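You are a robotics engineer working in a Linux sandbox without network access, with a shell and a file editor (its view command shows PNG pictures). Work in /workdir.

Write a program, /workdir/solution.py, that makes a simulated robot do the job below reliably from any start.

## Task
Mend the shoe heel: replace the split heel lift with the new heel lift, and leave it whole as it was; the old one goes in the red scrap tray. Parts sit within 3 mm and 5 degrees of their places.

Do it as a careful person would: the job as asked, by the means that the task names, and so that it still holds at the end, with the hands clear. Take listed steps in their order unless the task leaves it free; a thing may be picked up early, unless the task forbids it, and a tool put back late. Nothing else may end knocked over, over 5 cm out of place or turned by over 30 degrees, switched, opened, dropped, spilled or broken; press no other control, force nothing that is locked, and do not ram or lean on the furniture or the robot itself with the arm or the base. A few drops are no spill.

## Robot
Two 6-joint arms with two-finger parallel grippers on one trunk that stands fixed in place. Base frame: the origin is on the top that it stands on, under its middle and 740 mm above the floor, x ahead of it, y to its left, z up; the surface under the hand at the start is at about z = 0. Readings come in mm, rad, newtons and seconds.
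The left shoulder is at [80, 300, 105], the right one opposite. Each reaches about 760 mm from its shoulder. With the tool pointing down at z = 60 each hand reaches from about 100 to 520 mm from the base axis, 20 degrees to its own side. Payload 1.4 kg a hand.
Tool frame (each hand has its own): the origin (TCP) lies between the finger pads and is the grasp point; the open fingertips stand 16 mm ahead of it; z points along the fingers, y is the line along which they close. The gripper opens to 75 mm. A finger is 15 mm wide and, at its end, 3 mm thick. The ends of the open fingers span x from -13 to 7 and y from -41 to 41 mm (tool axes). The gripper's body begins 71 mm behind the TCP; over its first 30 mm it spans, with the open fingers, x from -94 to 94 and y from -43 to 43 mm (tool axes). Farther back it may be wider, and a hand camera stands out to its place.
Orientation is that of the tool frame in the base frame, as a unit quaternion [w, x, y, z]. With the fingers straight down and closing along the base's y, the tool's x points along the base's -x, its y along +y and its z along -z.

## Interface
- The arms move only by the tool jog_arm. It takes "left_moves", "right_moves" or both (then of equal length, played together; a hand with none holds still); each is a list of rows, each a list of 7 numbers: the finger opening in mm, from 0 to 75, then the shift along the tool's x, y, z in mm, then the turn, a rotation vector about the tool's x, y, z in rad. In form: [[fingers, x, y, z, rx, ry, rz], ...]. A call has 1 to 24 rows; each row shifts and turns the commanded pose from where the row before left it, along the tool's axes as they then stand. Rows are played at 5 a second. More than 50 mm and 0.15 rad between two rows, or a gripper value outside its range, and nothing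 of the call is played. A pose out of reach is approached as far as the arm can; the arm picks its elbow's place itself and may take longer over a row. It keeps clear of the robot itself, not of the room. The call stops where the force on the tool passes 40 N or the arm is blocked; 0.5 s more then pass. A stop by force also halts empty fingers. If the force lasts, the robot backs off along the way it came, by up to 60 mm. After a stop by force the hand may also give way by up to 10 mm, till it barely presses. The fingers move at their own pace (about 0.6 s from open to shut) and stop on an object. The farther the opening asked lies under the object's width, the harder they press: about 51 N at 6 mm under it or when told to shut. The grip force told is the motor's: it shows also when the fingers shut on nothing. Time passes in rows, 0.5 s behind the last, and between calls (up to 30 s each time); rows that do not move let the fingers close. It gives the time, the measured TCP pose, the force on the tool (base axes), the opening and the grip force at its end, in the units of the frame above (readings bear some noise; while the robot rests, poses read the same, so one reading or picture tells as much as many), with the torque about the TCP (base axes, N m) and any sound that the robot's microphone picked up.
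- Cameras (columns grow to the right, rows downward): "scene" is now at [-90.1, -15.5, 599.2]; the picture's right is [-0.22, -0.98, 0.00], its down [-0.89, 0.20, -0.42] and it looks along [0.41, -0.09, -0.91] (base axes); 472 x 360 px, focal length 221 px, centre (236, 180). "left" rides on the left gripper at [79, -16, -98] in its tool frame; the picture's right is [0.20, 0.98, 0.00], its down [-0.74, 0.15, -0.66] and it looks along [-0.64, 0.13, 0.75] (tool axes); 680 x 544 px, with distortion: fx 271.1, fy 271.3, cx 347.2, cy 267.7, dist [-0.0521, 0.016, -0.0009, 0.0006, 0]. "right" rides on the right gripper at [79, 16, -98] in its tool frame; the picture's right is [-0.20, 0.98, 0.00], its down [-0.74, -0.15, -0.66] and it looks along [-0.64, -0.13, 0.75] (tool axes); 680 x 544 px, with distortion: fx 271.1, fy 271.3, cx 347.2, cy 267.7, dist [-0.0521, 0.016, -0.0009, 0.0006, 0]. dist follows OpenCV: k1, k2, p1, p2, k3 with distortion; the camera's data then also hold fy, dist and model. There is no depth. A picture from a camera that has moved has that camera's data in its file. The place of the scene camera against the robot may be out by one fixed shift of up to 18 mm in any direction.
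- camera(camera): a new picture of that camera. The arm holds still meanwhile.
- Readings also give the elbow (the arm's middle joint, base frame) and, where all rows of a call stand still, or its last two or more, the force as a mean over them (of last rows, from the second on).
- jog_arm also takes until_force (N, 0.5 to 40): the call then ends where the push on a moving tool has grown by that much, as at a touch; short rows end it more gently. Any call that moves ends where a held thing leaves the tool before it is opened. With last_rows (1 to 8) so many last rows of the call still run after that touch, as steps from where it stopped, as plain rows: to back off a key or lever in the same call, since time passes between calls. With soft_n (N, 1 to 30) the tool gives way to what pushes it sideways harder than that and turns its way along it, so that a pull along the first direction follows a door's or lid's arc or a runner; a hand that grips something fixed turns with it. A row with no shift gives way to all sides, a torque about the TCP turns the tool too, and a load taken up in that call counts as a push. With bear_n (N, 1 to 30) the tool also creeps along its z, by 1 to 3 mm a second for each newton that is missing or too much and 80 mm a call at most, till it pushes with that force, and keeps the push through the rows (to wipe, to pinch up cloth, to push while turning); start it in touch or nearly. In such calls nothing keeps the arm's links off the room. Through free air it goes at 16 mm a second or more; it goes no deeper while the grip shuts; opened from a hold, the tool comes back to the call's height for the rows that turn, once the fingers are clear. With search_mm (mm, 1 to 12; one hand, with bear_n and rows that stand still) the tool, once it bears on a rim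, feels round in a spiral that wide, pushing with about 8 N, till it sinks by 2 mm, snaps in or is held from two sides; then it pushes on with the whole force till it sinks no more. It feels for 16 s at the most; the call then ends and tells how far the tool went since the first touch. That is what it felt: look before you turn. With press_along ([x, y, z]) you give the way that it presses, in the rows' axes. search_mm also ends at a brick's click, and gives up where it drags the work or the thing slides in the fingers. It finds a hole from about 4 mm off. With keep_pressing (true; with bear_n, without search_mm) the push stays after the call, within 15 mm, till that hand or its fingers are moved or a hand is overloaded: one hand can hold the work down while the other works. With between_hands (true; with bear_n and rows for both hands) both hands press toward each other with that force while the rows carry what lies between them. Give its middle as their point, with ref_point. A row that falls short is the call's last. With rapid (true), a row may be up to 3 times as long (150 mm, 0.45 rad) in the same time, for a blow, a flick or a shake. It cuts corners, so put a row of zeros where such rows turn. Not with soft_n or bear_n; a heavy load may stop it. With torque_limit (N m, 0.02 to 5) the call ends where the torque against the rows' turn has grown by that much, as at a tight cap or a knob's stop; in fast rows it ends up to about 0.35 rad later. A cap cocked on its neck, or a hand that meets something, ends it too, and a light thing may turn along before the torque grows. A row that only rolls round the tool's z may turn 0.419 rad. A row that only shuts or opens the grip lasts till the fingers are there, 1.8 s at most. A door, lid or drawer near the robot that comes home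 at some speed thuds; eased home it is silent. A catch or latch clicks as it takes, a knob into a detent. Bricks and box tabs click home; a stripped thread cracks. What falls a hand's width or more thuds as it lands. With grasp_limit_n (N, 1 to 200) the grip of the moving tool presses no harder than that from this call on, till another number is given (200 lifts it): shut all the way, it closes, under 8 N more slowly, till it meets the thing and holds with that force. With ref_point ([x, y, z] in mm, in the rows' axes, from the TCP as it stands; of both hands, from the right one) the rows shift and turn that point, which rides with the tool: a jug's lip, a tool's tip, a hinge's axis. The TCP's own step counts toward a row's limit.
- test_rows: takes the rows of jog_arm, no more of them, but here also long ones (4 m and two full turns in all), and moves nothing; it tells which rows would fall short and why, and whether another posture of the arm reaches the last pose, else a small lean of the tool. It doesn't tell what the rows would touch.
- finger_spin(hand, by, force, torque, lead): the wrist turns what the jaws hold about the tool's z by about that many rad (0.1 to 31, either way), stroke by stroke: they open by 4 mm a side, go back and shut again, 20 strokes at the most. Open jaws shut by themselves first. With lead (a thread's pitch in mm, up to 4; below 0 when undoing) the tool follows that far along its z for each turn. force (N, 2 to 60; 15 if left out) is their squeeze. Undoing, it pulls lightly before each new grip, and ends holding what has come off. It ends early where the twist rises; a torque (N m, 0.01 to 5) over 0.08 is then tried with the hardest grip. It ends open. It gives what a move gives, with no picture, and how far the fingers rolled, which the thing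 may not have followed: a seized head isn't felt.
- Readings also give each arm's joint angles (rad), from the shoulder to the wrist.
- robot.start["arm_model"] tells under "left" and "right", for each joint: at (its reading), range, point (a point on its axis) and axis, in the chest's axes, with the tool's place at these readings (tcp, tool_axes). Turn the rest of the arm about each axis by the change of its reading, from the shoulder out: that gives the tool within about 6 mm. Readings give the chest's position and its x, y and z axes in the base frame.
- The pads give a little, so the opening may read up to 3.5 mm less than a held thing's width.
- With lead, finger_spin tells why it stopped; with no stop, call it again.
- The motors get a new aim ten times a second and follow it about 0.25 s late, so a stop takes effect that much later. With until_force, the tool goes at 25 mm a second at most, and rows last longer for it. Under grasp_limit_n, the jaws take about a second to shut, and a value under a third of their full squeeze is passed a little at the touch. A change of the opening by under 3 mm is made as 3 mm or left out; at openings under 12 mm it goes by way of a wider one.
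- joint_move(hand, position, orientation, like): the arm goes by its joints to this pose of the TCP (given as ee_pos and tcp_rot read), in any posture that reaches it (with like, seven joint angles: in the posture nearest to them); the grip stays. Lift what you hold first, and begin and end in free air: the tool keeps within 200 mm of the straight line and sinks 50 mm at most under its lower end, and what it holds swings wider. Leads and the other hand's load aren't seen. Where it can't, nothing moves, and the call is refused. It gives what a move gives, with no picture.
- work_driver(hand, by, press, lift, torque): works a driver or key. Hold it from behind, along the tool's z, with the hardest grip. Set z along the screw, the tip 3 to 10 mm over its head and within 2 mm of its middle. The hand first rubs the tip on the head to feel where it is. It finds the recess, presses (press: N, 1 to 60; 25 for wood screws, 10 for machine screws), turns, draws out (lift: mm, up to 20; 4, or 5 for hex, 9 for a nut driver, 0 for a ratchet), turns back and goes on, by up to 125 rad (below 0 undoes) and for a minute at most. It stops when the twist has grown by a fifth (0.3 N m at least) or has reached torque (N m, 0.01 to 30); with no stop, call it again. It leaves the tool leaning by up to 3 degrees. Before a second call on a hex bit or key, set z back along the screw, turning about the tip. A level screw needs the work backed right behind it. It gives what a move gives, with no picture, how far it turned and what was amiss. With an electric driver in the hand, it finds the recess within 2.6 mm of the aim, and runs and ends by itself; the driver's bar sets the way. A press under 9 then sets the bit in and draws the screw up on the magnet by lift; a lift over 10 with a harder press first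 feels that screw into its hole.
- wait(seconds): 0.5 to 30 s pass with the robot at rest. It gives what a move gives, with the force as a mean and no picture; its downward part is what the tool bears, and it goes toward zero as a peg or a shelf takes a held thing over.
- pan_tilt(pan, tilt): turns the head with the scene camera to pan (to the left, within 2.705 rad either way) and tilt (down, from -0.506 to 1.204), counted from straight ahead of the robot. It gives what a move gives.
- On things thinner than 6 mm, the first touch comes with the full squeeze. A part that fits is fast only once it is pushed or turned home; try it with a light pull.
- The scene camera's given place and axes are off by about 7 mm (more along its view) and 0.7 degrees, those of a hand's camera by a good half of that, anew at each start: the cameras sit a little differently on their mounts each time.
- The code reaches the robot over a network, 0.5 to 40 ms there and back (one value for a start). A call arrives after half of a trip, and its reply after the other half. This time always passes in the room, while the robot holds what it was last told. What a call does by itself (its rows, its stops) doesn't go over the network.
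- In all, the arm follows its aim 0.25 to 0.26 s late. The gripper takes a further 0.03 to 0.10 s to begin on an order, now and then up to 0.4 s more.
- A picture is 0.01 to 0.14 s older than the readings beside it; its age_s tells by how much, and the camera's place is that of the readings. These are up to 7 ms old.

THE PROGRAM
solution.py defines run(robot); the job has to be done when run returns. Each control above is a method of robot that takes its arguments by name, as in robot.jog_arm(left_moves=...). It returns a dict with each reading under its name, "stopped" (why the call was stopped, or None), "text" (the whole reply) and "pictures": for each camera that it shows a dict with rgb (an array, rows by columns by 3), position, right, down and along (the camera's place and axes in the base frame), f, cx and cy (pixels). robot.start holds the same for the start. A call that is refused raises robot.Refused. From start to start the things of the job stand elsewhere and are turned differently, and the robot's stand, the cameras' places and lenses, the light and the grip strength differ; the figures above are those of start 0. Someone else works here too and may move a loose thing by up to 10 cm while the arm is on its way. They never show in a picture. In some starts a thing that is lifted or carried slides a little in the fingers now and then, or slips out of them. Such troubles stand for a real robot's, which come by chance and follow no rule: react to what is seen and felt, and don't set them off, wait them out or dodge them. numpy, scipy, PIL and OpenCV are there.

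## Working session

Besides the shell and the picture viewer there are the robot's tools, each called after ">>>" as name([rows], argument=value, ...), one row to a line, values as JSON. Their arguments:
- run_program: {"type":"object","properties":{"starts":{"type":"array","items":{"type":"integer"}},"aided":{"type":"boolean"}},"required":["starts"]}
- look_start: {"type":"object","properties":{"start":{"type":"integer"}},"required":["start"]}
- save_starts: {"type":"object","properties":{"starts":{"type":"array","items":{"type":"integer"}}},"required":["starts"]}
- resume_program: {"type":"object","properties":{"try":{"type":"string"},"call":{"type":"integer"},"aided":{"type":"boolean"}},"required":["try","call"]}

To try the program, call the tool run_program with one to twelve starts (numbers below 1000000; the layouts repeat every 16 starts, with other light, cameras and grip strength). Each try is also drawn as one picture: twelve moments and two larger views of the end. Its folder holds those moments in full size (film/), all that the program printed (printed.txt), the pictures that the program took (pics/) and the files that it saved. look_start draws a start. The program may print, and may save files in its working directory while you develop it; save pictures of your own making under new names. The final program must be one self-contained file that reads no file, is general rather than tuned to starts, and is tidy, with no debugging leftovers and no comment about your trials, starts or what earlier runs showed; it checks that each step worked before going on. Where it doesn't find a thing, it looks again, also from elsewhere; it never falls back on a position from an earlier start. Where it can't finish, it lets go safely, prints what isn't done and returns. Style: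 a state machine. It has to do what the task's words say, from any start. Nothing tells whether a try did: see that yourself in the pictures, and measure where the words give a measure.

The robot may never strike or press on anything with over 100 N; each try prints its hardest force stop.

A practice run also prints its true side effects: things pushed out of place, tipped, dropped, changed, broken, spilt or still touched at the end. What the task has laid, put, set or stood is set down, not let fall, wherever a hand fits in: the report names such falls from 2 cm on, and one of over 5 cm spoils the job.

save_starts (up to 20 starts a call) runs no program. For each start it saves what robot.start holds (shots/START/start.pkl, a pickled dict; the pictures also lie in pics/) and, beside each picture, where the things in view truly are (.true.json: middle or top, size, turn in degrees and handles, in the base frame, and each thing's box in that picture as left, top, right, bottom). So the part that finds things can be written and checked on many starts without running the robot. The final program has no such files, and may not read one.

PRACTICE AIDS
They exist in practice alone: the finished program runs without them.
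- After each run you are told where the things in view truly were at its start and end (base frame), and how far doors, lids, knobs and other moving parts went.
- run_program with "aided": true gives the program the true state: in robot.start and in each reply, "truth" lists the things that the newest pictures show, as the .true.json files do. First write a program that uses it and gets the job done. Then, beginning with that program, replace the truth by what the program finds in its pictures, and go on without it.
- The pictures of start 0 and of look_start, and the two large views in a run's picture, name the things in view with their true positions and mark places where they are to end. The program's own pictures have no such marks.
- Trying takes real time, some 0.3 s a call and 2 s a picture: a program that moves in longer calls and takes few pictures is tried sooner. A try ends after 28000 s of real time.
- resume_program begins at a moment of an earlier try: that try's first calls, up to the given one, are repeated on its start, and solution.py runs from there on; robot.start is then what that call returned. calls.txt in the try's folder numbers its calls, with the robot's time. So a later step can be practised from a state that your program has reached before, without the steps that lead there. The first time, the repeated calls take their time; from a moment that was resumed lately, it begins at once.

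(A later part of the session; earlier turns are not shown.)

```bash
cd /workdir; ls; wc -l src/*.py; cat src/e_arm.py
```

```text
ba.py
ba2.py
ba3.py
build.sh
col.py
data
dev_head.py
dev_hook.py
kin.py
lg.sh
lg2.sh
mont.py
pics
resume.sh
runs
shots
solution.py
src
start0
tmp
vis.py
   95 src/a_geom.py
  235 src/b_model.py
  200 src/c_fit.py
  184 src/d_find.py
  215 src/e_arm.py
  311 src/f_hand.py
  562 src/g_job.py
 1802 total
# ---------------------------------------------------------------- the arms

# For each joint: a run that gets it moving against its friction, and a step too small to be worth making.
RUN_UP = np.array([0.012, 0.016, 0.016, 0.02, 0.025, 0.03])
DEAD_STEP = np.array([0.001, 0.001, 0.001, 0.002, 0.002, 0.004])


class Trouble(Exception):
    """A step did not work out."""


class NoWay(Trouble):
    """A move cannot be made, and nothing has moved."""


class Chain:
    """The six joints of one arm."""

    def __init__(self, start, side):
        model = start['arm_model'][side]
        chest = frame_of_axes(start['chest position'], *start['chest axes'])
        self.used = [k for k, axis in enumerate(model['axis']) if np.any(axis)]
        self.home = np.array(model['at'])[self.used]
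        self.stops = np.array(model['range'])[self.used].T
        self.offset = np.zeros(6)  # how far the joints truly are from what their motors read
        self.points = carry(chest, model['point'])[self.used]
        self.axes = unit(np.array(model['axis'])[self.used]) @ chest[:3, :3].T
        self.tool = chest @ frame_of_axes(model['tcp'], *model['tool_axes'])
        self.foot = self.points[0] * [1, 1, 0]

    def forward(self, joints):
        """The tool's pose, and how it shifts and turns with each joint."""
        pose, axes, points = np.eye(4), [], []
        for axis, point, angle in zip(self.axes, self.points, joints - self.home):
            axes.append(pose[:3, :3] @ axis)
            points.append(carry(pose, point))
            link = frame(turn=axis * angle)
            link[:3, 3] = point - link[:3, :3] @ point
            pose = pose @ link
        pose = pose @ self.tool
        return pose, np.vstack([np.cross(axes, pose[:3, 3] - np.array(points)).T, np.array(axes).T])

    def pose(self, joints):
        return self.forward(joints)[0]

    def bearing(self, place):
        return np.arctan2(place[1] - self.foot[1], place[0] - self.foot[0])

    def seed(self, goal):
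        """The usual posture, swung toward a goal and rolled to its heading."""
        joints = self.home.copy()
        joints[0] += (self.bearing(goal[:3, 3]) - self.bearing(self.tool[:3, 3])) * self.axes[0, 2]
        pose, rates = self.forward(joints)
        joints[5] += wrapped(heading(goal) - heading(pose)) * np.sign(rates[5, 5])
        return joints

    def limits(self, margin):
        return self.stops + self.offset + [[margin], [-margin]]

    def miss(self, joints, goal, lever):
        """How far a posture leaves the tool from a goal, a turn counted by a lever, and the rates of that."""
        pose, rates = self.forward(joints)
        weight = np.repeat([1.0, lever], 3)
        return weight * np.r_[pose[:3, 3] - goal[:3, 3], turn_of(pose @ inverse(goal))], rates * weight[:, None]

    def solve(self, goal, joints=None, margin=0.04):
        """Joint angles for a pose that keep a margin from their limits, or None."""
        joints = self.seed(goal) if joints is None else joints
        for _ in range(25):
            error, rates = self.miss(joints, goal, 200.0)
            if np.abs(error).max() < 0.01:
                return joints if (joints == np.clip(joints, *self.limits(margin))).all() else None
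            step = np.linalg.solve(rates.T @ rates + 25 * np.eye(6), rates.T @ error)
            joints = joints - step * min(1, 0.4 / np.abs(step).max())
        return None

    def nearest(self, goal, joints=None, margin=0.04):
        """Joint angles for a pose; where the limits forbid it, for its place and as much of its turn as they allow."""
        exact = self.solve(goal, joints, margin)
        if exact is not None:
            return exact
        start = np.clip(self.seed(goal) if joints is None else joints, *self.limits(margin + 0.01))
        return least_squares(lambda angles: self.miss(angles, goal, 20.0)[0], start,
                             lambda angles: self.miss(angles, goal, 20.0)[1], self.limits(margin + 0.005)).x


class Arm:
    """One arm, with what is known of how far friction lets its joints trail."""

    def __init__(self, robot, side):
        self.robot, self.side = robot, side
        self.chain = Chain(robot.start, side)
        self.lag = np.outer([-1, 1], [0.006, 0.02, 0.017, 0.02, 0.016, 0.014])
        self.fingers = WIDE
        self.aim = None
        self.sounds = ''
        self.reply = robot.start

    def reading(self, name):
        return np.array(self.reply[f'{self.side}_{name}'], float)

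    @property
    def motors(self):
        return self.reading('joint angles')[self.chain.used]

    @property
    def joints(self):
        return self.motors + self.chain.offset

    @property
    def tool(self):
        return self.chain.pose(self.joints)

    def push(self):
        """How hard the tool presses on things; what the joints' friction adds is a few newtons."""
        return np.linalg.norm(self.reading('mean force' if f'{self.side}_mean force' in self.reply else 'ft_force'))

    def trim(self, seen, height):
        """Correct the joints' offsets by a thing that is seen at a pose but lies level at a known height."""
        tool, rates = self.chain.forward(self.joints)
        rise = rates[2] + np.cross(rates[3:].T, seen[:3, 3] - tool[:3, 3])[:, 2]
        doubt = np.array([1.5, 0.4 * DEG, 0.4 * DEG])
        rates = np.vstack([rise, rates[3:5]]) / doubt[:, None]
        error = np.r_[height - seen[2, 3], np.cross(seen[:3, 2], Z)[:2]] / doubt
        firmness = np.diag((np.array([1, 0.7, 1, 2, 2, 1]) * DEG) ** -2)
        self.chain.offset = self.chain.offset + np.linalg.solve(rates.T @ rates + firmness, rates.T @ error)

    def relax(self):
        """Aim the motors at where they are, which ends any push and makes the commanded pose known."""
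        aim = self.chain.pose(self.motors + self.lag.mean(axis=0))
        x, y, z, w = Rotation.from_matrix(aim[:3, :3]).as_quat().tolist()
        self.reply = self.robot.joint_move(hand=self.side, position=aim[:3, 3].tolist(), orientation=[w, x, y, z],
                                           like=self.reading('joint angles').tolist())
        self.aim = aim

    def send(self, steps, **options):
        rows = [[float(self.fingers), *map(float, step)] for step in steps]
        self.reply = self.robot.jog_arm(**{f'{self.side}_moves': rows}, **options)
        self.sounds += str(self.reply.get('heard') or '')

    def jog(self, steps):
        self.send(steps)
        if self.reply['stopped'] or 'out of reach' in self.reply['text']:
            self.aim = None
            raise Trouble(f"the {self.side} hand stopped: {self.reply['stopped'] or 'out of reach'}")

    def command(self, postures, stride):
        """Lead the motors' aim through postures and let the joints come to rest."""
        if self.aim is None:
            self.relax()
        steps, start = [], self.chain.solve(self.aim, self.motors, -1)
        for posture in postures:
            ends = [self.chain.pose(start + share * (posture - start)) for share in np.linspace(0, 1, 9)]
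            longest = max(size(gap(a, b), stride, 0.14) for a, b in zip(ends, ends[1:]))
            for share in np.linspace(0, 1, int(8.2 * longest) + 2)[1:]:
                pose = self.chain.pose(start + share * (posture - start))
                steps.append(gap(self.aim, pose))
                self.aim = pose
            start = posture
        steps += [np.zeros(6)] * 2
        for first in range(0, len(steps), 24):
            self.jog(steps[first:first + 24])

    def follow(self, postures, stride=40.0, free=True):
        """Go through postures, aiming each joint ahead by as much as it trails. A move in free air tells how much."""
        aims, last, was = [], self.joints, np.zeros(6)
        for posture in postures:
            run = posture - last
            way = np.sign(run) * (np.abs(run) > DEAD_STEP)
            lead = self.lag.mean(axis=0) + way * (self.lag[1] - self.lag[0]) / 2 - self.chain.offset
            if (way != was).any() and np.abs(run).max() > 0.05:
                aims.append(last + run * 0.025 / np.abs(run).max() + lead)
            aims.append(posture + lead)
            last, was = posture, way
        self.command(np.clip(aims, *(self.chain.stops + [[0.005], [-0.005]])), stride)
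        if not free:
            return
        if size(gap(self.tool, self.chain.pose(last)), 6, 3 * DEG) > 1:
            self.aim = None
            if self.push() > 10:
                raise Trouble(f'the {self.side} hand met something')
        for row, moved in zip(self.lag, (run < -0.5 * RUN_UP, run > 0.5 * RUN_UP)):
            row[moved] += 0.5 * np.clip(last - self.joints, -0.015, 0.015)[moved]
        self.lag = np.clip(self.lag, [[-0.045], [-0.01]], [[0.01], [0.045]])

    def posture(self, goal, joints=None):
        joints = self.chain.nearest(goal, self.joints if joints is None else joints, 0.0)
        if size(gap(self.chain.pose(joints), goal), 3, 8 * DEG) > 1:
            raise NoWay(f'the {self.side} hand cannot reach')
        return joints

    def line(self, start, goal, stride):
        """Postures along the straight way from a posture to a pose."""
        origin, postures = self.chain.pose(start), [start]
        step = gap(origin, goal)
        for share in np.linspace(0, 1, int(size(step, stride, 0.12)) + 2)[1:]:
            postures.append(self.posture(origin @ frame(share * step[:3], share * step[3:]), postures[-1]))
        return postures[1:]

    def glide(self, goal, stride=15.0, free=True):
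        self.follow(self.line(self.joints, goal, stride), stride + 20, free)

    def approach(self, goal):
        """Come down on a pose with a run-up in every joint: friction spoils smaller steps."""
        end = self.posture(goal)
        run = self.posture(raised(goal, 12)) - end
        self.follow([end + np.where(run > -DEAD_STEP, 1, -1) * np.maximum(np.abs(run), RUN_UP), end])

    def ease(self):
        """End a push where the hand stands."""
        self.follow([self.joints], free=False)

    def grip(self, opening):
        self.fingers = opening
        self.jog(np.zeros((3, 6)))
```

```bash
cd /workdir; cat src/f_hand.py
```

```text
# ---------------------------------------------------------------- the hands

LOW_THINGS = 30.0  # height of what may lie anywhere on the table
SAFE_GAP = 22.0  # room that a travelling hand keeps
HAND_SHADE = 1.0  # how much the hand's shadow may darken a tint


class World:
    """What is known of the things on the table."""

    def __init__(self):
        self.stack = list(WORN)
        self.lying = {}  # loose parts and their poses
        self.lost = {}  # parts that are not where they should be, and where they were last
        self.upturned = None  # the tip, while its holes face up
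        self.tray = None
        self.scrapped = False
        self.fixed = [Block(np.eye(4), (0, 0, 0), (0, 0, 700), 45.0)]
        self.off_limits = []  # room round the arms' feet that the robot keeps its hands out of

    def doubt(self, part):
        """Count a lying part as lost until it is seen again; gives its last pose."""
        self.lost[part] = self.lying[part][:3, 3]
        return self.lying.pop(part)

    def on_shoe(self, part):
        return part in self.lying and self.lying[part][2, 3] > SEAT_Z / 2

    def covers(self, upper, lower):
        if upper not in self.lying or lower not in self.lying:
            return False
        shift = carry(self.lying[upper], centre_of(upper)) - carry(self.lying[lower], centre_of(lower))
        return np.linalg.norm(shift[:2]) < 52 and shift[2] > 3

    def is_vacant(self, pose):
        """Whether a part could lie at a pose: nothing else is known to be there."""
        return (clearance(pose[:3, 3], self.fixed) > 0
                and all(size(gap(other, pose), 7, 20 * DEG) > 1 for other in self.lying.values()))

    def accept_scrap(self):
        """Count the split lift as scrapped if it lies flat in the tray; tells whether it does."""
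        pose = self.lying.get(SPLIT)
        if pose is not None and tilt(pose) < 12 * DEG:
            self.scrapped = np.abs(carry(inverse(self.tray) @ pose, centre_of(SPLIT)))[:2].max() < 42
        if self.scrapped:
            del self.lying[SPLIT]
        return self.scrapped


class Hand(Arm):
    """An arm with its camera and the part that it holds."""

    def __init__(self, robot, side, world):
        super().__init__(robot, side)
        self.world = world
        self.outward = 1 if side == 'left' else -1
        self.mount = MOUNTS[side]
        self.stand = self.at_heel = None
        self.held = self.in_hand = None
        self.resting = False
        world.fixed.append(Block(frame(self.chain.foot), (0, 0, 0), (0, 0, 160), 55.0))
        world.off_limits.append(Block(frame(self.chain.foot), (0, -80, 0), (0, 80, 60), 30.0))

    # ---- seeing

    def calibrate(self, picture):
        """Find how the camera sits from where it sees the open fingers."""
        fit = fit_model(Shot(picture), finger_model(self.side, WIDE), inverse(MOUNTS[self.side]), spread(4, 0.4), 20)
        if scores(fit, 0.7):
            self.mount = inverse(fit.pose)
        return scores(fit, 0.7)

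    def look(self, measure=True):
        """A picture without the gripper; the pose of a held part is measured anew and the part left out too."""
        picture = self.robot.camera(camera=self.side)['pictures'][self.side]
        shot, back = Shot(picture, self.tool @ self.mount, HAND_SHADE), inverse(self.mount)
        opening = self.reading('opening')
        shot.cover(carry(back, corners_of((-45, -60, -110), (25, 60, -62))))
        if self.held:
            if measure:
                self.see_held(shot)
            shot.cover(carry(back @ self.in_hand, outline_of(self.held)))
        for side, outline in finger_outlines(self.side, opening):
            root = corners_of((-36, opening / 2, -66), (10, opening / 2 + 25, -66)) * [1, side, 1]
            shot.cover(carry(back, np.vstack([outline, root])))
        return shot

    def see_held(self, shot):
        """Measure how the part sits in the fingers; rubber is as much narrower as they squash it.

        Close over the heel, the rim of the lift below can pass for the part's own, so the last pose counts for more.
        """
        part, across = self.held, self.in_hand[1, :3]
        lacking = max(1 - (self.reading('opening') + PAD_GIVE) / span_of(part, self.in_hand), 0)
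        model = part_model(part, squash=np.eye(3) - lacking * np.outer(across, across))
        close = clearance(carry(self.tool, self.in_hand[:3, 3]), heel_blocks(self.stand, self.world.stack)) < 20
        fit = fit_model(shot, model, inverse(self.mount) @ self.in_hand, spread(3, 2.5 if close else 4), 12)
        if not scores(fit, 0.68 if close else 0.84):
            swung = [inverse(self.mount) @ frame(Z * 12, Y * angle * DEG) @ frame(-Z * 12) @ self.in_hand
                     for angle in (-30, -15, 0, 15, 30)]
            other = best_of(fit_model(shot, model, pose, spread(6, 8), 24) for pose in swung)
            fit = other if fit is None or scores(other, fit.score + 0.06) else fit
        if not scores(fit, 0.6):
            raise Trouble(f'the {part.name} does not show in the fingers')
        self.in_hand = self.mount @ fit.pose

    def see_stand(self, shot, stack, least=0.68, whole=False, search=False):
        """Measure where the stand is. It is level, so a view of the whole also tells how the hand is really turned."""
        sigma, reach = (spread(4.5, [2.5, 2.5, 2]), 20) if whole else (spread(2.5, [0.4, 0.4, 2]), 12)
        fit = fit_model(shot, stand_model(stack), inverse(shot.pose) @ self.stand, sigma, reach)
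        if search and not scores(fit, 0.9):
            fit = best_of([fit, sight_stand(shot, stack, self.stand[:3, 3], 90)])
        if not scores(fit, least) or fit.count < 60:
            return False
        if whole:
            self.trim(shot.pose @ fit.pose, SEAT_Z)
            shot.pose = self.tool @ self.mount
        seen = shot.pose @ fit.pose
        self.stand = level(seen, seen[2, 3])
        return True

    def see_part(self, shot, part, near):
        """The pose of a part that should lie close to a known pose, or None."""
        fit = fit_model(shot, part_model(part), inverse(shot.pose) @ near, spread(4, 4), 16)
        if not scores(fit, 0.65) or tint_error(shot.top_tint(part, fit.pose), part, shot.shade) > 1:
            return None
        pose = shot.pose @ fit.pose
        return pose if fit.score > 0.75 or size(gap(near, pose), 5, 5 * DEG) < 1 else None

    def is_top_of_heel(self, shot, part, pose):
        """Whether what looks like a part at a pose is only the top of the heel, which has the same outline."""
        eye, top = shot.pose[:3, 3], carry(self.stand, Z * height_of(self.world.stack))
        return np.linalg.norm(np.cross(top - eye, unit(carry(pose, Z * part.height) - eye))) < 3

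    # ---- finding the way

    def obstacles(self, goal=None):
        """What the hand keeps clear of, but for a part that it goes for and what that part lies on."""
        world = self.world
        blocks = world.fixed + world.off_limits
        blocks += [Block(pose, (0, 0, 0), (0, 0, part.height), 36.0) for part, pose in world.lying.items()
                   if part != goal and not world.covers(goal, part)]
        if self.stand is not None:
            blocks += tray_blocks(world.tray) + heel_blocks(self.stand, world.stack)
            blocks += [] if world.on_shoe(goal) else shoe_blocks(self.stand)
        return blocks

    def points(self):
        points = gripper_points(self.side, self.reading('opening'))
        return np.vstack([points, carry(self.in_hand, outline_of(self.held))]) if self.held else points

    def room_at(self, pose, points, goal=None):
        """How clear of everything the hand keeps on its way straight down to a pose; below 0 out of reach."""
        if self.chain.solve(pose) is None or self.chain.solve(raised(pose, 40)) is None:
            return -np.inf
        return clearance(carry(pose, points) + np.arange(0, 130, 15)[:, None, None] * Z, self.obstacles(goal))

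    def over(self, pose, height):
        """A pose straight above another, leaning as far as the arm needs to get there."""
        return self.chain.pose(self.chain.nearest(raised(pose, max(height - pose[2, 3], 0))))

    def above(self, pose, rise):
        return self.over(pose, pose[2, 3] + rise)

    def around(self, radius, bearing, height, pitch):
        """A pose by its distance and bearing from the arm's foot, facing away from it."""
        place = self.chain.foot + [radius * np.cos(bearing), radius * np.sin(bearing), height]
        return pointing_down(place, bearing, pitch)

    def crossing(self, postures):
        """Postures in small steps through the given ones, and the hand's points at each."""
        steps = [joints for a, b in zip(postures, postures[1:])
                 for joints in np.linspace(a, b, int(np.abs(b - a).max() / 0.06) + 2)]
        return steps, np.array([carry(self.chain.pose(joints), self.points()) for joints in steps])

    def headroom(self, points):
        return min(clearance(points, self.obstacles()), points[..., 2].min() - LOW_THINGS)

    def safe_crossing(self, start, end):
        """Postures from above one posture to above another, no higher than it takes to keep clear of everything."""
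        ends, ways = [(self.chain.pose(joints), joints) for joints in (start, end)], []
        for height, draw_in in [(height, False) for height in (0, 85, 120, 155, 190, 215)] + [(190, True), (215, True)]:
            with suppress(NoWay):
                first, last = (self.posture(self.over(pose, height), joints) for pose, joints in ends)
                inner = [self.around(260, self.chain.bearing(pose[:3, 3]), height, 20 * DEG) for pose, _ in ends]
                way = [first, *(self.posture(pose, self.chain.home) for pose in inner if draw_in), last]
                ways.append((self.headroom(self.crossing(way)[1]), way))
                if ways[-1][0] > SAFE_GAP:
                    break
        room, way = max(ways, key=lambda pair: pair[0], default=(-np.inf, None))
        if room < 3:
            raise NoWay(f'the {self.side} hand has no clear way')
        return way

    def lowered(self, way, start, end):
        """The same crossing let down wherever it has room to spare, so that a load has not far to fall."""
        steps, points = self.crossing(way)
        poses, spare = [self.chain.pose(joints) for joints in steps], np.zeros(len(steps))
        for _ in range(8):
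            spare += [max(self.headroom(some - drop * Z) - SAFE_GAP, 0) for some, drop in zip(points, spare)]
        for k, joints in ((0, start), (-1, end)):
            spare[k] = min(spare[k], max(poses[k][2, 3] - self.chain.pose(joints)[2, 3], 0))
        drops = uniform_filter1d(minimum_filter1d(spare, 3), 3)
        return [self.chain.nearest(raised(pose, -drop), joints, 0.0) for pose, drop, joints in zip(poses, drops, steps)]

    def travel(self, goal):
        """Go up, across and down to a pose."""
        start, end = self.joints, self.posture(goal, self.chain.seed(goal))
        way = self.safe_crossing(start, end)
        if self.held:
            way = self.lowered(way, start, end)
        up, down = self.line(start, self.chain.pose(way[0]), 30), self.line(end, self.chain.pose(way[-1]), 30)
        way = up + way[1:-1] + down[::-1] + [end]
        self.resting = False
        self.follow([b for a, b in zip([start] + way, way) if np.abs(b - a).max() > 0.002] or [end])
        if size(gap(self.tool, goal), 25, 15 * DEG) > 1:
            raise Trouble(f'the {self.side} hand was held back on its way')

    def rest(self):
        if not self.resting:
            self.travel(self.around(280, self.outward * 105 * DEG, 185, 15 * DEG))
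            self.resting = True

    def viewpoint(self, place, distances, slant):
        """A free pose from which the camera sees a place past the shoe, turned as near to a slant as it can be."""
        bearing, points = self.chain.bearing(place), self.points()
        turns = sorted((0, 35, -35, 70, -70, 100, -100), key=lambda turn: abs(turn - slant))
        for distance, turn, pitch in product(distances, turns, (5, 20, -10, 35)):
            pose = pointing_down(place, bearing + turn * DEG, pitch * DEG)
            pose = pose @ frame(-self.mount[:3, 3] - distance * np.array([-0.36, 0, 0.93]))
            ray = np.linspace(carry(pose, self.mount[:3, 3]), place, 16)[:-4]
            if (self.chain.solve(pose) is not None and clearance(carry(pose, points), self.obstacles()) > 25
                    and clearance(ray, shoe_blocks(self.stand)) > 15):
                return pose
        raise NoWay(f'the {self.side} camera cannot see the place')

    # ---- handling

    def send(self, steps, **options):
        super().send(steps, **options)
        if self.held and self.reading('opening') < self.held.width - 10:
            part, self.held, self.aim = self.held, None, None
            self.world.stack = [other for other in self.world.stack if other != part]
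            self.world.lost[part] = carry(self.tool @ self.in_hand, centre_of(part) * X)
            raise Trouble(f'the {part.name} slipped out of the fingers')

    def close_on(self, part, pose):
        self.grip(0.0)
        in_hand = inverse(self.tool) @ pose
        if not -5 < self.reading('opening') - span_of(part, in_hand) < 0.6:
            raise Trouble(f'the fingers did not close on the {part.name}')
        self.held, self.in_hand = part, in_hand

    def let_go(self, opening=WIDE):
        """Open the fingers and draw them up clear of the part."""
        self.ease()
        self.world.lying[self.held], self.held = self.tool @ self.in_hand, None
        self.grip(opening)
        self.glide(self.above(self.tool, 35))

    def withdraw(self, height):
        """Lift the shut fingers off what they touch, and open them."""
        self.glide(self.over(self.tool, height), free=False)
        self.grip(WIDE)

    def push_down(self, depth, stride=5.0):
        """Aim so far straight down; gives how far the hand stayed above that."""
        goal = raised(self.tool, -depth)
        self.glide(goal, stride, free=False)
        return self.tool[2, 3] - goal[2, 3]

    def bear_down(self, shifts, force, **options):
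        """Make shifts, given in the base frame, while pushing straight down with a force."""
        axes = self.tool[:3, :3]
        self.aim = None
        steps = [np.r_[shift @ axes, 0, 0, 0] for shift in shifts]
        self.send(steps, bear_n=force, press_along=(-Z @ axes).tolist(), **options)
        self.relax()

    def press(self, force):
        """Push straight down, harder step by step, until there is a click or the force is reached."""
        start = self.tool
        for depth in range(8, 80, 7):
            if 'snap' in self.sounds or self.push() > force:
                break
            self.glide(raised(start, -depth), 5, free=False)
        self.ease()

    def touch_down(self, most):
        """Lower the hand until something bears it."""
        lowest = self.tool[2, 3] - most
        while self.push_down(12) < 6:
            if self.tool[2, 3] < lowest:
                raise Trouble(f'nothing bears the {self.side} hand')

    def lower(self, pose):
        """Lower the held part on to a pose until something bears it."""
        goal = pose @ inverse(self.in_hand)
        self.travel(raised(goal, 45))
        self.look()
        goal = pose @ inverse(self.in_hand)
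        self.glide(raised(goal, 5), 10, free=False)
        self.touch_down(30)

    def swing_over(self, way):
        """Draw a part that stands on its edge along, in a grip so light that it swings over, and let go."""
        try:
            self.bear_down([0 * way] * 3 + [4 * way] * 20, 6, grasp_limit_n=10)
            self.let_go()
        finally:
            self.send(np.zeros((1, 6)), grasp_limit_n=200)
```

```bash
cd /workdir; sed -n 1,290p src/g_job.py
```

```text
# ---------------------------------------------------------------- the job

WORKPLACE = np.array([280.0, 0.0, 0.0])
HEAD_VIEWS = [((0.3, 1.15), (-0.3, 1.15)), ((0.45, 1.05), (-0.1, 1.05)), ((0.15, 1.2), (-0.55, 1.1))]
CLOSE_VIEW, WIDE_VIEW = (200, 260), (270, 230)  # distances of a hand camera from what it looks at
SLANTS = (0, 70, -70, 100, -100)  # degrees by which it turns aside in one search after another
ENOUGH_ROOM, STROKE, MOST_GRIPS, MOST_STROKES = 10.0, 70.0, 3, 3
OVER_PINS = frame([0.8, 0.3, PIN_TOP + 2.5])
MOST_REPEATS, MOST_STEPS = 5, 120  # of one and the same failure, and of steps in all

Grip = namedtuple('Grip', 'merit room hand turn pose')
Stroke = namedtuple('Stroke', 'merit hand pose way')


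def best_way(ways):
    return max(ways, key=lambda way: way.merit, default=None)


class Job:
    """The state machine: each state does one step, checks it and returns the next state."""

    def __init__(self, robot):
        self.robot, self.world = robot, World()
        self.left, self.right = self.hands = [Hand(robot, side, self.world) for side in ('left', 'right')]
        self.pressed = self.clicked = False
        self.shove = None  # the stroke that topples a part which stands on its edge
        self.tried, self.strokes = Counter(), Counter()  # the grips and the strokes since a part was last picked up
        self.misses = 0  # and the searches that came to nothing; a single look counts half
        self.head_views = cycle(HEAD_VIEWS)

    def run(self):
        state, steps, failures = self.survey, 0, Counter()
        while state and steps < MOST_STEPS and max(failures.values(), default=0) < MOST_REPEATS:
            steps += 1
            try:
                state = state()
            except (Trouble, self.robot.Refused) as trouble:
                print(f'{state.__name__}: {trouble}')
                failures[str(trouble)] += 1
                state = self.recover
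        if state:
            self.give_up()

    # ---- what is to be done

    def holder(self):
        return next((hand for hand in self.hands if hand.held), None)

    def owner(self, part):
        """The hand that brings a part to where it belongs."""
        return self.right if part == SPLIT else self.left

    def due(self):
        """The part whose turn it is."""
        stack = self.world.stack
        if stack != MENDED[:len(stack)]:
            return stack[-1]
        if not self.world.scrapped:
            return SPLIT
        return MENDED[len(stack)] if len(stack) < len(MENDED) else None

    def wanted(self):
        """The part to deal with now: one that is lost, one that has fallen in the way, or the one that is due."""
        world, due = self.world, self.due()
        in_the_way = [part for part in world.lying if world.on_shoe(part) or world.covers(part, due)]
        return [*world.lost, *in_the_way, due][0]

    def use(self, hand):
        for other in self.hands:
            if other is not hand:
                other.rest()
        return hand

    def seat_for(self, hand, layer):
        return hand.stand @ frame(Z * height_of(self.world.stack[:layer]))

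    def tray_pose(self, hand, in_hand):
        """A pose for the old lift in the tray at which the hand can hold it, or None."""
        points = gripper_points(hand.side, SPLIT.width)
        way = hand.chain.bearing(self.world.tray[:3, 3]) + np.pi - heading(inverse(in_hand))
        for turn in np.array([0, 45, -45, 90, -90]) * DEG:
            pose = frame(self.world.tray[:3, 3] + Z * TRAY_FLOOR, Z * (way + turn)) @ frame(-centre_of(SPLIT) * X)
            if hand.room_at(pose @ inverse(in_hand), points) > 10:
                return pose
        return None

    def can_deliver(self, hand, part, in_hand, spare=0.0):
        """Whether a hand that holds a part like this can put it where it belongs."""
        if part == SPLIT:
            return self.tray_pose(hand, in_hand) is not None
        grip = inverse(in_hand)
        if part == self.world.upturned:
            return size(gap(grip, turning_grip()), 8, 8 * DEG) < 1
        return (hand is self.left and finger_room(in_hand) > -1 and -5 * DEG < np.arcsin(grip[0, 2]) < 32 * DEG
                and abs(wrapped(heading(grip) - np.pi)) < 20 * DEG
                and all(hand.chain.solve(raised(hand.stand @ grip, height)) is not None
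                        for height in (0, PIN_TOP + 18 + spare)))

    def grips_for(self, hand, part, pose, direct=False):
        """Ways to grip a lying part, the best first: room round the hand counts, and not having to regrip."""
        points, grips = gripper_points(hand.side, WIDE), []
        turns, pitches = ((0,), (15, 20, 25)) if direct else ((0, 180, 90, -90), (15, 20, 10, 25, 5, 30, 0, -10, -20))
        ways = [(turn, pitch, grip_on(part, turn * DEG, pitch * DEG)) for turn, pitch in product(turns, pitches)]
        for turn, pitch, grip in ways + [(0, -25, turning_grip())] * (part == self.world.upturned):
            room = hand.room_at(pose @ grip, points, part)
            if room > 2:
                delivers = room > ENOUGH_ROOM and self.can_deliver(hand, part, inverse(grip), 15)
                merit = min(room, 14) + 7 * delivers + 5 * (hand is self.owner(part)) - 0.1 * abs(pitch - 15)
                merit -= 2 * (turn % 180 != 0) + 5 * self.tried[hand.side, turn]
                if delivers or not direct:
                    grips.append(Grip(merit, room, hand, turn, grip))
        return sorted(grips, key=lambda grip: -grip.merit)

    def strokes_for(self, part, tracks):
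        """Ways to move the shut fingers along tracks, each a start and a direction, that lead into the open."""
        blocks = self.left.obstacles(part)
        for start, way in tracks:
            rooms = [clearance((start + share * STROKE * way) * (X + Y) + 3 * Z, blocks) for share in (0, 0.3, 0.6, 1)]
            if min(rooms[1:]) < min(rooms[0] + 5, 35):
                continue
            openness = min(clearance(start + STROKE * way + 60 * Z, blocks), 100)
            for hand, turn, pitch in product(self.hands, np.arange(-120, 121, 30) * DEG, (-20, -5, 10, 25)):
                points = gripper_points(hand.side, 0.0)
                tool = touch_on(start, hand.chain.bearing(start) + turn, pitch * DEG)
                room = hand.room_at(tool, points, part)
                if room > 5 and hand.room_at(frame(STROKE * way) @ tool, points, part) > 5:
                    strain = 0.05 * abs(pitch - 10) + abs(turn) + 0.03 * np.linalg.norm(start - hand.chain.foot)
                    yield Stroke(min(room, 20) + 0.3 * openness - strain, hand, tool, way)

    def scene_shots(self):
        """Head pictures of the left and the right side with the arms out of the way, each time from another angle."""
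        for hand in self.hands:
            hand.rest()
        shots = []
        for pan, dip in next(self.head_views):
            self.robot.pan_tilt(pan=pan, tilt=dip)
            shots.append(Shot(self.robot.camera(camera='scene')['pictures']['scene']))
        return shots

    # ---- states

    def survey(self):
        """Find the stand, the tray, the new lift and what stands round them."""
        for hand in self.hands:
            if not hand.calibrate(self.robot.start['pictures'][hand.side]):
                hand.rest()
                hand.calibrate(self.robot.camera(camera=hand.side)['pictures'][hand.side])
            if not hand.resting:
                hand.glide(hand.around(280, hand.chain.bearing(hand.tool[:3, 3]), 185, 15 * DEG), 30)
        shots = self.scene_shots()
        stands = [(sight_stand(shot, WORN, WORKPLACE, 400, True), shot) for shot in shots]
        stands = [level(shot.pose @ fit.pose, SEAT_Z) for fit, shot in stands if scores(fit, 0.82)]
        tray = sight_tray(shots[::-1], WORKPLACE, 600)
        if not stands or tray is None:
            raise Trouble('the shoe or the tray is not in sight')
        self.left.stand = self.right.stand = stands[0]
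        self.world.tray = tray
        far_left, far_right = (TopView(shot, WORKPLACE + [250, 0, z], 600, 5) for shot, z in zip(shots, (0, 45)))
        self.world.fixed += filter(None, [far_left.leaflet(), far_right.loafers()])
        found = sight_parts(shots[0], NEW, WORKPLACE, 450, True)
        if found and found[0][0] > 0.9:
            self.world.lying[NEW] = found[0][1]
        return self.choose

    def choose(self):
        hand, part = self.holder(), self.wanted()
        if self.world.tray is None:
            return self.survey
        if hand:
            if hand.held != part or not self.can_deliver(hand, part, hand.in_hand):
                return self.park
            return self.scrap if part == SPLIT else self.turn_over if part == self.world.upturned else self.put_on
        if part is None:
            return self.finish if self.clicked else self.take_off if self.pressed else self.press_home
        if part in self.world.stack:
            return self.take_off
        return self.pick_up if part in self.world.lying else self.search

    def take_off(self):
        """Grip the top part of the heel by its sides and draw it off the pins."""
        stack = self.world.stack
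        part, layer = stack[-1], len(stack) - 1
        hand = self.use(self.owner(part))
        turn = 0.0 if hand is self.left else np.pi
        grips = [grip_on(part, turn, pitch * DEG, STACK_GRIP_ROOM[part]) for pitch in (15, 18, 21, 24, 27, 30)]
        grip = next((grip for grip in grips
                     if hand.chain.solve(raised(self.seat_for(hand, layer) @ grip, 50)) is not None), grips[-1])

        def goal(**how):
            self.check_heel(hand, **how)
            return self.seat_for(hand, layer) @ grip

        hand.grip(WIDE)
        hand.travel(hand.over(self.seat_for(hand, layer) @ grip, 195))
        hand.glide(raised(goal(least=0.75, whole=True, search=True), 22))
        self.home_in(hand, goal, [3.0, 2.0, 1.3])
        hand.at_heel = hand.chain.offset, hand.stand
        hand.close_on(part, self.seat_for(hand, layer))
        start = hand.tool
        clear = PIN_TOP - height_of(stack[:layer]) + 8
        for pull in (clear + 8, clear + 30, clear + 55):
            hand.glide(hand.above(start, pull), 6, free=False)
            if hand.tool[2, 3] - start[2, 3] > clear:
                break
        else:
            raise Trouble(f'the {part.name} does not come off')
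        stack.pop()
        self.pressed = self.clicked = False
        hand.glide(hand.over(start, 190))
        self.check_heel(hand)
        return self.choose

    def check_heel(self, hand, **how):
        if not hand.see_stand(hand.look(), self.world.stack, **how):
            raise Trouble('the heel does not look as it should')

    def home_in(self, hand, goal, within):
        """Come down on a goal that is measured anew each time, until the hand is close enough to it."""
        target = goal()
        for attempt in range(8):
            hand.approach(target)
            target = goal()
            miss = np.abs((hand.tool - target)[:3, 3] @ hand.stand[:3, :3]) / within
            if max(*miss, size(gap(hand.tool, target), 9, 2 * DEG)) < 1 + max(attempt - 2, 0) * 0.25:
                return
        raise Trouble('the hand does not get close enough')

    def bare_places(self, hand, radius, bearings):
        """Places on the table with nothing near them, as a hand's camera finds them, the roomiest first."""
        for bearing in np.array(bearings) * DEG * hand.outward:
            hand.travel(hand.around(radius, bearing, 185, 15 * DEG))
            view = TopView(hand.look(), hand.tool[:3, 3] * [1, 1, 0], 200, 2.0)
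            room, places = view.room()[::6, ::6].ravel(), view.places[::6, ::6].reshape(-1, 3)
            merit = np.minimum(room, 62) - 0.05 * np.linalg.norm(places - hand.tool[:3, 3] * [1, 1, 0], axis=1)
            yield from [places[k] for k in np.argsort(-merit) if room[k] > 50][:40]

    def park(self):
        """Set the held part down on bare table, turned so that it can be taken from there to where it belongs."""
        hand = self.use(self.holder())
        part, owner = hand.held, self.owner(hand.held)
        radius, bearings = (280, (65, 95, 35, 0, -30)) if hand is owner else (340, (-45, -70, -25))
        for place in self.bare_places(hand, radius, bearings):
            for turn in np.array([0, 30, -30, 60, -60, 90, -90]) * DEG:
                pose = frame(place, Z * (owner.chain.bearing(place) + turn))
                if (hand.room_at(pose @ inverse(hand.in_hand), gripper_points(hand.side, WIDE)) > 20
                        and self.grips_for(owner, part, pose, direct=True)):
                    hand.lower(pose)
                    hand.let_go()
                    return self.choose
        raise Trouble(f'there is no room to set the {part.name} down')

    def turn_over(self):
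        """Stand the upturned tip on its round edge and lay it over on to its holes."""
        hand = self.use(self.holder())
        for place in self.bare_places(hand, 380, (65, 95, 35, 0, -30)):
            way = frame(place, Z * hand.chain.bearing(place))
            pose = way @ frame([30, 0, TIP.length - FRONT], -Y * 82 * DEG)
            if hand.room_at(pose @ inverse(hand.in_hand), gripper_points(hand.side, WIDE)) > 20:
                hand.lower(pose)
                hand.swing_over(-way[:3, 0])
                self.world.lying[TIP] = way @ frame(-25 * X)
                return self.choose
        raise Trouble('there is no room to turn the tip over')

    def scrap(self):
        """Lay the split lift in the tray."""
        hand = self.use(self.holder())
        for attempt in range(3):
            above = hand.over(self.tray_pose(hand, hand.in_hand) @ inverse(hand.in_hand), 170)
            hand.travel(above)
            tray = sight_tray([hand.look()], self.world.tray[:3, 3], 260)
            if tray is None:
                tray = sight_tray(self.scene_shots()[::-1], WORKPLACE, 600)
                self.world.tray = self.world.tray if tray is None else tray
                raise Trouble('the tray is not where it was')
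            moved, self.world.tray = np.linalg.norm(tray[:3, 3] - self.world.tray[:3, 3]), tray
            if not self.can_deliver(hand, SPLIT, hand.in_hand):
                return self.choose
            if moved < 25:
                break
        hand.lower(self.tray_pose(hand, hand.in_hand))
        hand.let_go(SPLIT.width + 10)
        hand.glide(hand.over(hand.tool, 130))
        hand.grip(WIDE)
        self.confirm(hand, hand.look(), SPLIT)
        if not self.world.accept_scrap():
            raise Trouble('the split lift does not lie flat in the tray')
        return self.choose

    def note(self, hand, shot, part, pose):
```

```bash
cd /workdir; sed -n 290,570p src/g_job.py
```

```text
    def note(self, hand, shot, part, pose):
        """Take note of where a picture shows a part, on the pins or lying loose, and of the tray if it is near."""
        world, tray = self.world, sight_tray([shot], pose[:3, 3], 200)
        world.lost.pop(part, None)
        if tray is not None and np.linalg.norm((tray - pose)[:2, 3]) < 90:
            world.tray = tray
        if size(gap(self.seat_for(hand, len(world.stack)), pose), 4, 7 * DEG) < 1:
            world.stack.append(part)
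        else:
            world.lying[part] = pose

    def confirm(self, hand, shot, part):
        """Check that a part lies where the hand has left it; if not, it is lost."""
        seen = hand.see_part(shot, part, self.world.doubt(part))
        if seen is None:
            raise Trouble(f'the {part.name} is not where it was put')
        self.note(hand, shot, part, seen)

    def leads(self, part):
        """Likely places for a part: on the shoe, where it was last, where the head sees it, and beside the shoe."""
        stand, last = self.left.stand, self.world.lost.get(part)
        upon = carry(stand, [[0, 0, PIN_TOP - 6], [0, 0, height_of(self.world.stack)], [75, 0, 0], [150, 0, 25]])
        beside = carry(raised(stand, -SEAT_Z), [[20, 90, 0], [-70, 70, 0], [140, 90, 0], [20, -90, 0], [-90, 0, 0]])
        near = [] if last is None else [last * (X + Y) + 90 * way for way in (0 * X, X, -X, Y, -Y)]
        if last is not None:
            yield from (place for place in upon if np.linalg.norm((place - last)[:2]) < 60)
            yield near[0]
        found = [(score, pose[:3, 3]) for shot in self.scene_shots()
                 for score, pose in sight_parts(shot, part, WORKPLACE, 500, True)
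                 if clearance(pose[:3, 3], self.world.fixed) > 35]
        found.sort(key=lambda pair: -pair[0])
        clear = [place for score, place in found if score > 0.9][:2]
        vague = [place for score, place in found if 0.75 < score <= 0.9][:3]
        yield from (*clear, *near, *beside, *vague, *upon)

    def search(self):
        """Look for the wanted part, lying or on its edge: first at likely places, then all round."""
        part = self.wanted()
        hands = sorted(self.hands, key=lambda hand: hand is not self.owner(part))
        all_round = [hand.around(radius, hand.outward * bearing * DEG, 0, 0)[:3, 3]
                     for hand, radius, bearing in product(hands, (220, 380), (-60, -20, 20, 60, 100))]
        for places, distances in ((self.leads(part), CLOSE_VIEW), (all_round, WIDE_VIEW)):
            views = self.track_down(part, places, distances)
            if part in self.world.lying or part in self.world.stack:
                return self.choose
            tracks = [(pose[:3, 3] + 12 * Z - 28 * way, way) for pose in find_standing(views, part)
                      for way in (pose[:3, 0], -pose[:3, 0])]
            self.shove = best_way(self.strokes_for(part, tracks))
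            if self.shove and self.strokes['topple'] < MOST_STROKES:
                return self.topple
        self.misses += 1
        raise Trouble(f'the {part.name} is nowhere to be seen')

    def track_down(self, part, places, distances=CLOSE_VIEW, hints=()):
        """Look at places, and closer at what resembles a part there, until it is found; gives the views taken."""
        views = []
        for lead in places:
            pending = [lead]
            while pending:
                place = pending.pop(0)
                if any(np.linalg.norm((place - other) / [40, 40, 10]) < 1 for other, _ in views):
                    continue
                hand, shot = self.inspect(part, place, distances if place is lead else CLOSE_VIEW)
                views.append((place, shot))
                for pose in sight_any(shot, part, place, hints) if shot else ():
                    if not self.world.is_vacant(pose) or hand.is_top_of_heel(shot, part, pose):
                        continue
                    if np.linalg.norm((pose[:3, 3] - place)[:2]) < 45:
                        self.note(hand, shot, part, pose)
                        if part == TIP:
                            self.world.upturned = TIP if shows_holes(shot, TIP, pose) else None
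                        return views
                    pending.append(pose[:3, 3])
        return views

    def inspect(self, part, place, distances):
        """The handier hand that can see a place, and its picture. The part may have slid on to the heel."""
        def detour(hand):
            return np.linalg.norm(place - hand.chain.foot) - 150 * (hand is self.owner(part))

        for hand in sorted(self.hands, key=detour):
            try:
                viewpoint = hand.viewpoint(place, distances, SLANTS[int(self.misses) % len(SLANTS)])
                self.use(hand).travel(viewpoint)
            except NoWay:
                continue
            except Trouble as trouble:
                print(f'inspect: {trouble}')
                self.recover()
                continue
            shot = hand.look()
            if not hand.see_stand(shot, self.world.stack, least=0.84, whole=True):
                hand.see_stand(shot, self.world.stack + [part], least=0.84, whole=True)
            return hand, shot
        return None, None

    def locate(self, hand, part):
        """Measure anew where a part lies that the hand is coming down on."""
        shot, last = hand.look(), self.world.lying[part]
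        pose = hand.see_part(shot, part, last)
        if pose is None:
            found = [pose for score, pose in sight_parts(shot, part, last[:3, 3], 50) if score > part.clarity]
            if not found or size(gap(found[0], last), 30, 15 * DEG) > 1:
                raise Trouble(f'the {part.name} is not where it was')
            pose = found[0]
        self.world.lying[part] = pose
        return pose

    def pick_up(self):
        """Look at the wanted part where it lies, and grip it."""
        part, lying = self.wanted(), self.world.lying
        last = self.world.doubt(part)
        self.track_down(part, [last[:3, 3]], hints=[last])
        if part not in lying:
            self.misses += 0.5
            return self.choose
        grip = best_way(grip for hand in self.hands for grip in self.grips_for(hand, part, lying[part]))
        cramped = grip is None or grip.room < ENOUGH_ROOM or sum(self.tried.values()) >= MOST_GRIPS
        if cramped and part == SPLIT and self.world.accept_scrap():
            return self.choose
        if cramped and not self.world.on_shoe(part) and self.strokes['drag'] < MOST_STROKES:
            return self.draw_out
        if grip is None:
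            raise Trouble(f'no hand can get at the {part.name}')
        hand = self.use(grip.hand)
        self.tried[hand.side, grip.turn] += 1
        hand.travel(hand.above(lying[part] @ grip.pose, 48))
        hand.glide(raised(self.locate(hand, part) @ grip.pose, 18))
        self.home_in(hand, lambda: self.locate(hand, part) @ grip.pose, [2.5, 2.5, 2.0])
        hand.close_on(part, lying[part])
        self.tried, self.strokes, self.misses = Counter(), Counter(), 0
        del lying[part]
        hand.glide(hand.above(hand.tool, 40))
        hand.look()
        return self.choose

    def draw_out(self):
        """Lay the shut fingers on a part that lies too cramped for a grip, and drag it into the open."""
        part, lying = self.wanted(), self.world.lying
        top = carry(lying[part], centre_of(part) + Z * part.height / 2)
        _, shot = self.inspect(part, top, WIDE_VIEW)
        tracks = [(top + 12 * turn[:3, 0], turn[:3, 0]) for turn in LYING[::2]]
        stroke = best_way(stroke._replace(merit=stroke.merit + bare_room(shot, top + 80 * stroke.way))
                          for stroke in self.strokes_for(part, tracks))
        self.strokes['drag'] += 1 if stroke else MOST_STROKES
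        if stroke:
            hand, touch = self.use(stroke.hand), inverse(lying[part]) @ stroke.pose
            hand.grip(0.0)
            hand.travel(raised(stroke.pose, 45))
            hand.approach(raised(self.locate(hand, part) @ touch, 6))
            hand.touch_down(20)
            hand.bear_down([stroke.way * STROKE / 12] * 12, 5)
            hand.withdraw(130)
            lying[part] = frame(STROKE * stroke.way) @ lying[part]
            self.tried.clear()
        return self.choose

    def topple(self):
        """Push over a part that stands on its edge, with the shut fingers high on its face."""
        part, hand, start, way = self.wanted(), self.use(self.shove.hand), self.shove.pose, self.shove.way
        self.strokes['topple'] += 1
        self.world.lost[part] = start[:3, 3] + 60 * way
        hand.grip(0.0)
        hand.travel(raised(start, 45))
        hand.glide(start)
        hand.glide(frame(STROKE * way) @ start, 6)
        hand.withdraw(130)
        return self.choose

    def over_heel(self, hand, place):
        """Bring the left hand high over the heel, where it knows its way from taking the parts off."""
        hand.chain.offset, hand.stand = hand.at_heel
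        self.use(hand).travel(hand.over(hand.stand @ place, 195))
        self.check_heel(hand)

    def put_on(self):
        """Bring the held part's holes over the pins and push it down on to the stack."""
        hand, stack = self.left, self.world.stack
        part = hand.held

        def goal():
            self.check_heel(hand)
            return hand.stand @ OVER_PINS @ inverse(hand.in_hand)

        def height():
            hand.see_stand(hand.look(measure=False), stack)
            return gap(hand.stand, hand.tool @ hand.in_hand)[2]

        self.over_heel(hand, inverse(hand.in_hand))
        if not self.can_deliver(hand, part, hand.in_hand):
            return self.choose
        self.home_in(hand, goal, [1.0, 1.0, 1.8])
        hand.sounds = ''
        hand.push_down(12, 1.5)
        above = height()
        if above > ON_PINS:
            hand.bear_down(np.zeros((2, 3)), 10, search_mm=4)
            above = height()
        if above <= ON_PINS:
            hand.push_down(max(above - height_of(stack), 0) + 8)
            above = height()
        if above > ON_PINS:
            raise Trouble(f'the {part.name} missed the pins')
        if above > height_of(stack) + 2.5:
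            hand.press(15)
        self.clicked = part == TIP and 'snap' in hand.sounds
        hand.let_go()
        shot = hand.look()
        hand.see_stand(shot, stack + [part])
        self.confirm(hand, shot, part)
        return self.choose

    def press_home(self):
        """Press on the middle of the tip with shut fingers until it clicks."""
        hand, touch = self.left, touch_on(Z * (height_of(MENDED) + 8), 0.0, 15 * DEG)

        def goal():
            self.check_heel(hand)
            return hand.stand @ touch

        self.over_heel(hand, touch)
        self.home_in(hand, goal, [2.0, 1.5, 3.0])
        hand.grip(0.0)
        hand.sounds = ''
        hand.touch_down(20)
        hand.press(32)
        self.pressed, self.clicked = True, 'snap' in hand.sounds
        hand.withdraw(195)
        if not self.clicked:
            raise Trouble('the tip did not click')
        return self.choose

    def recover(self):
        """Get the hands up and free after a step that failed."""
        for hand in self.hands:
            if not hand.resting:
                hand.relax()
                if hand.held in self.world.stack:
                    hand.held = None
                if not hand.held:
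                    hand.grip(WIDE)
                hand.glide(hand.over(hand.tool, min(hand.tool[2, 3] + 45, 195)), free=False)
        return self.choose

    def finish(self):
        """Look the heel over once more and take the hands away."""
        self.over_heel(self.left, grip_on(TIP, 0.0, 15 * DEG))
        for hand in self.hands:
            hand.rest()
        print('The heel is mended and the split lift lies in the tray.')

    def give_up(self):
        """Set down what is held, take the hands away and tell what is left to do."""
        for step in (self.recover, self.park, self.lay_down, self.recover, self.left.rest, self.right.rest):
            if self.holder() or step not in (self.park, self.lay_down):
                with suppress(Trouble, self.robot.Refused):
                    step()
        stack = self.world.stack
        done = {'take the split lift off the heel': SPLIT not in stack,
                'lay the split lift in the tray': self.world.scrapped,
                **{f'put the {part.name} on': stack[:k + 1] == MENDED[:k + 1] for k, part in enumerate(MENDED)},
                'press the tip home': self.clicked, 'check the mended heel': False}
        print('Not done: ' + '; '.join(step for step, is_done in done.items() if not is_done) + '.')

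    def lay_down(self):
        """Lower what is held just where the hand is, and let go."""
        hand = self.holder()
        hand.touch_down(250)
        hand.let_go()


def run(robot):
    Job(robot).run()
```

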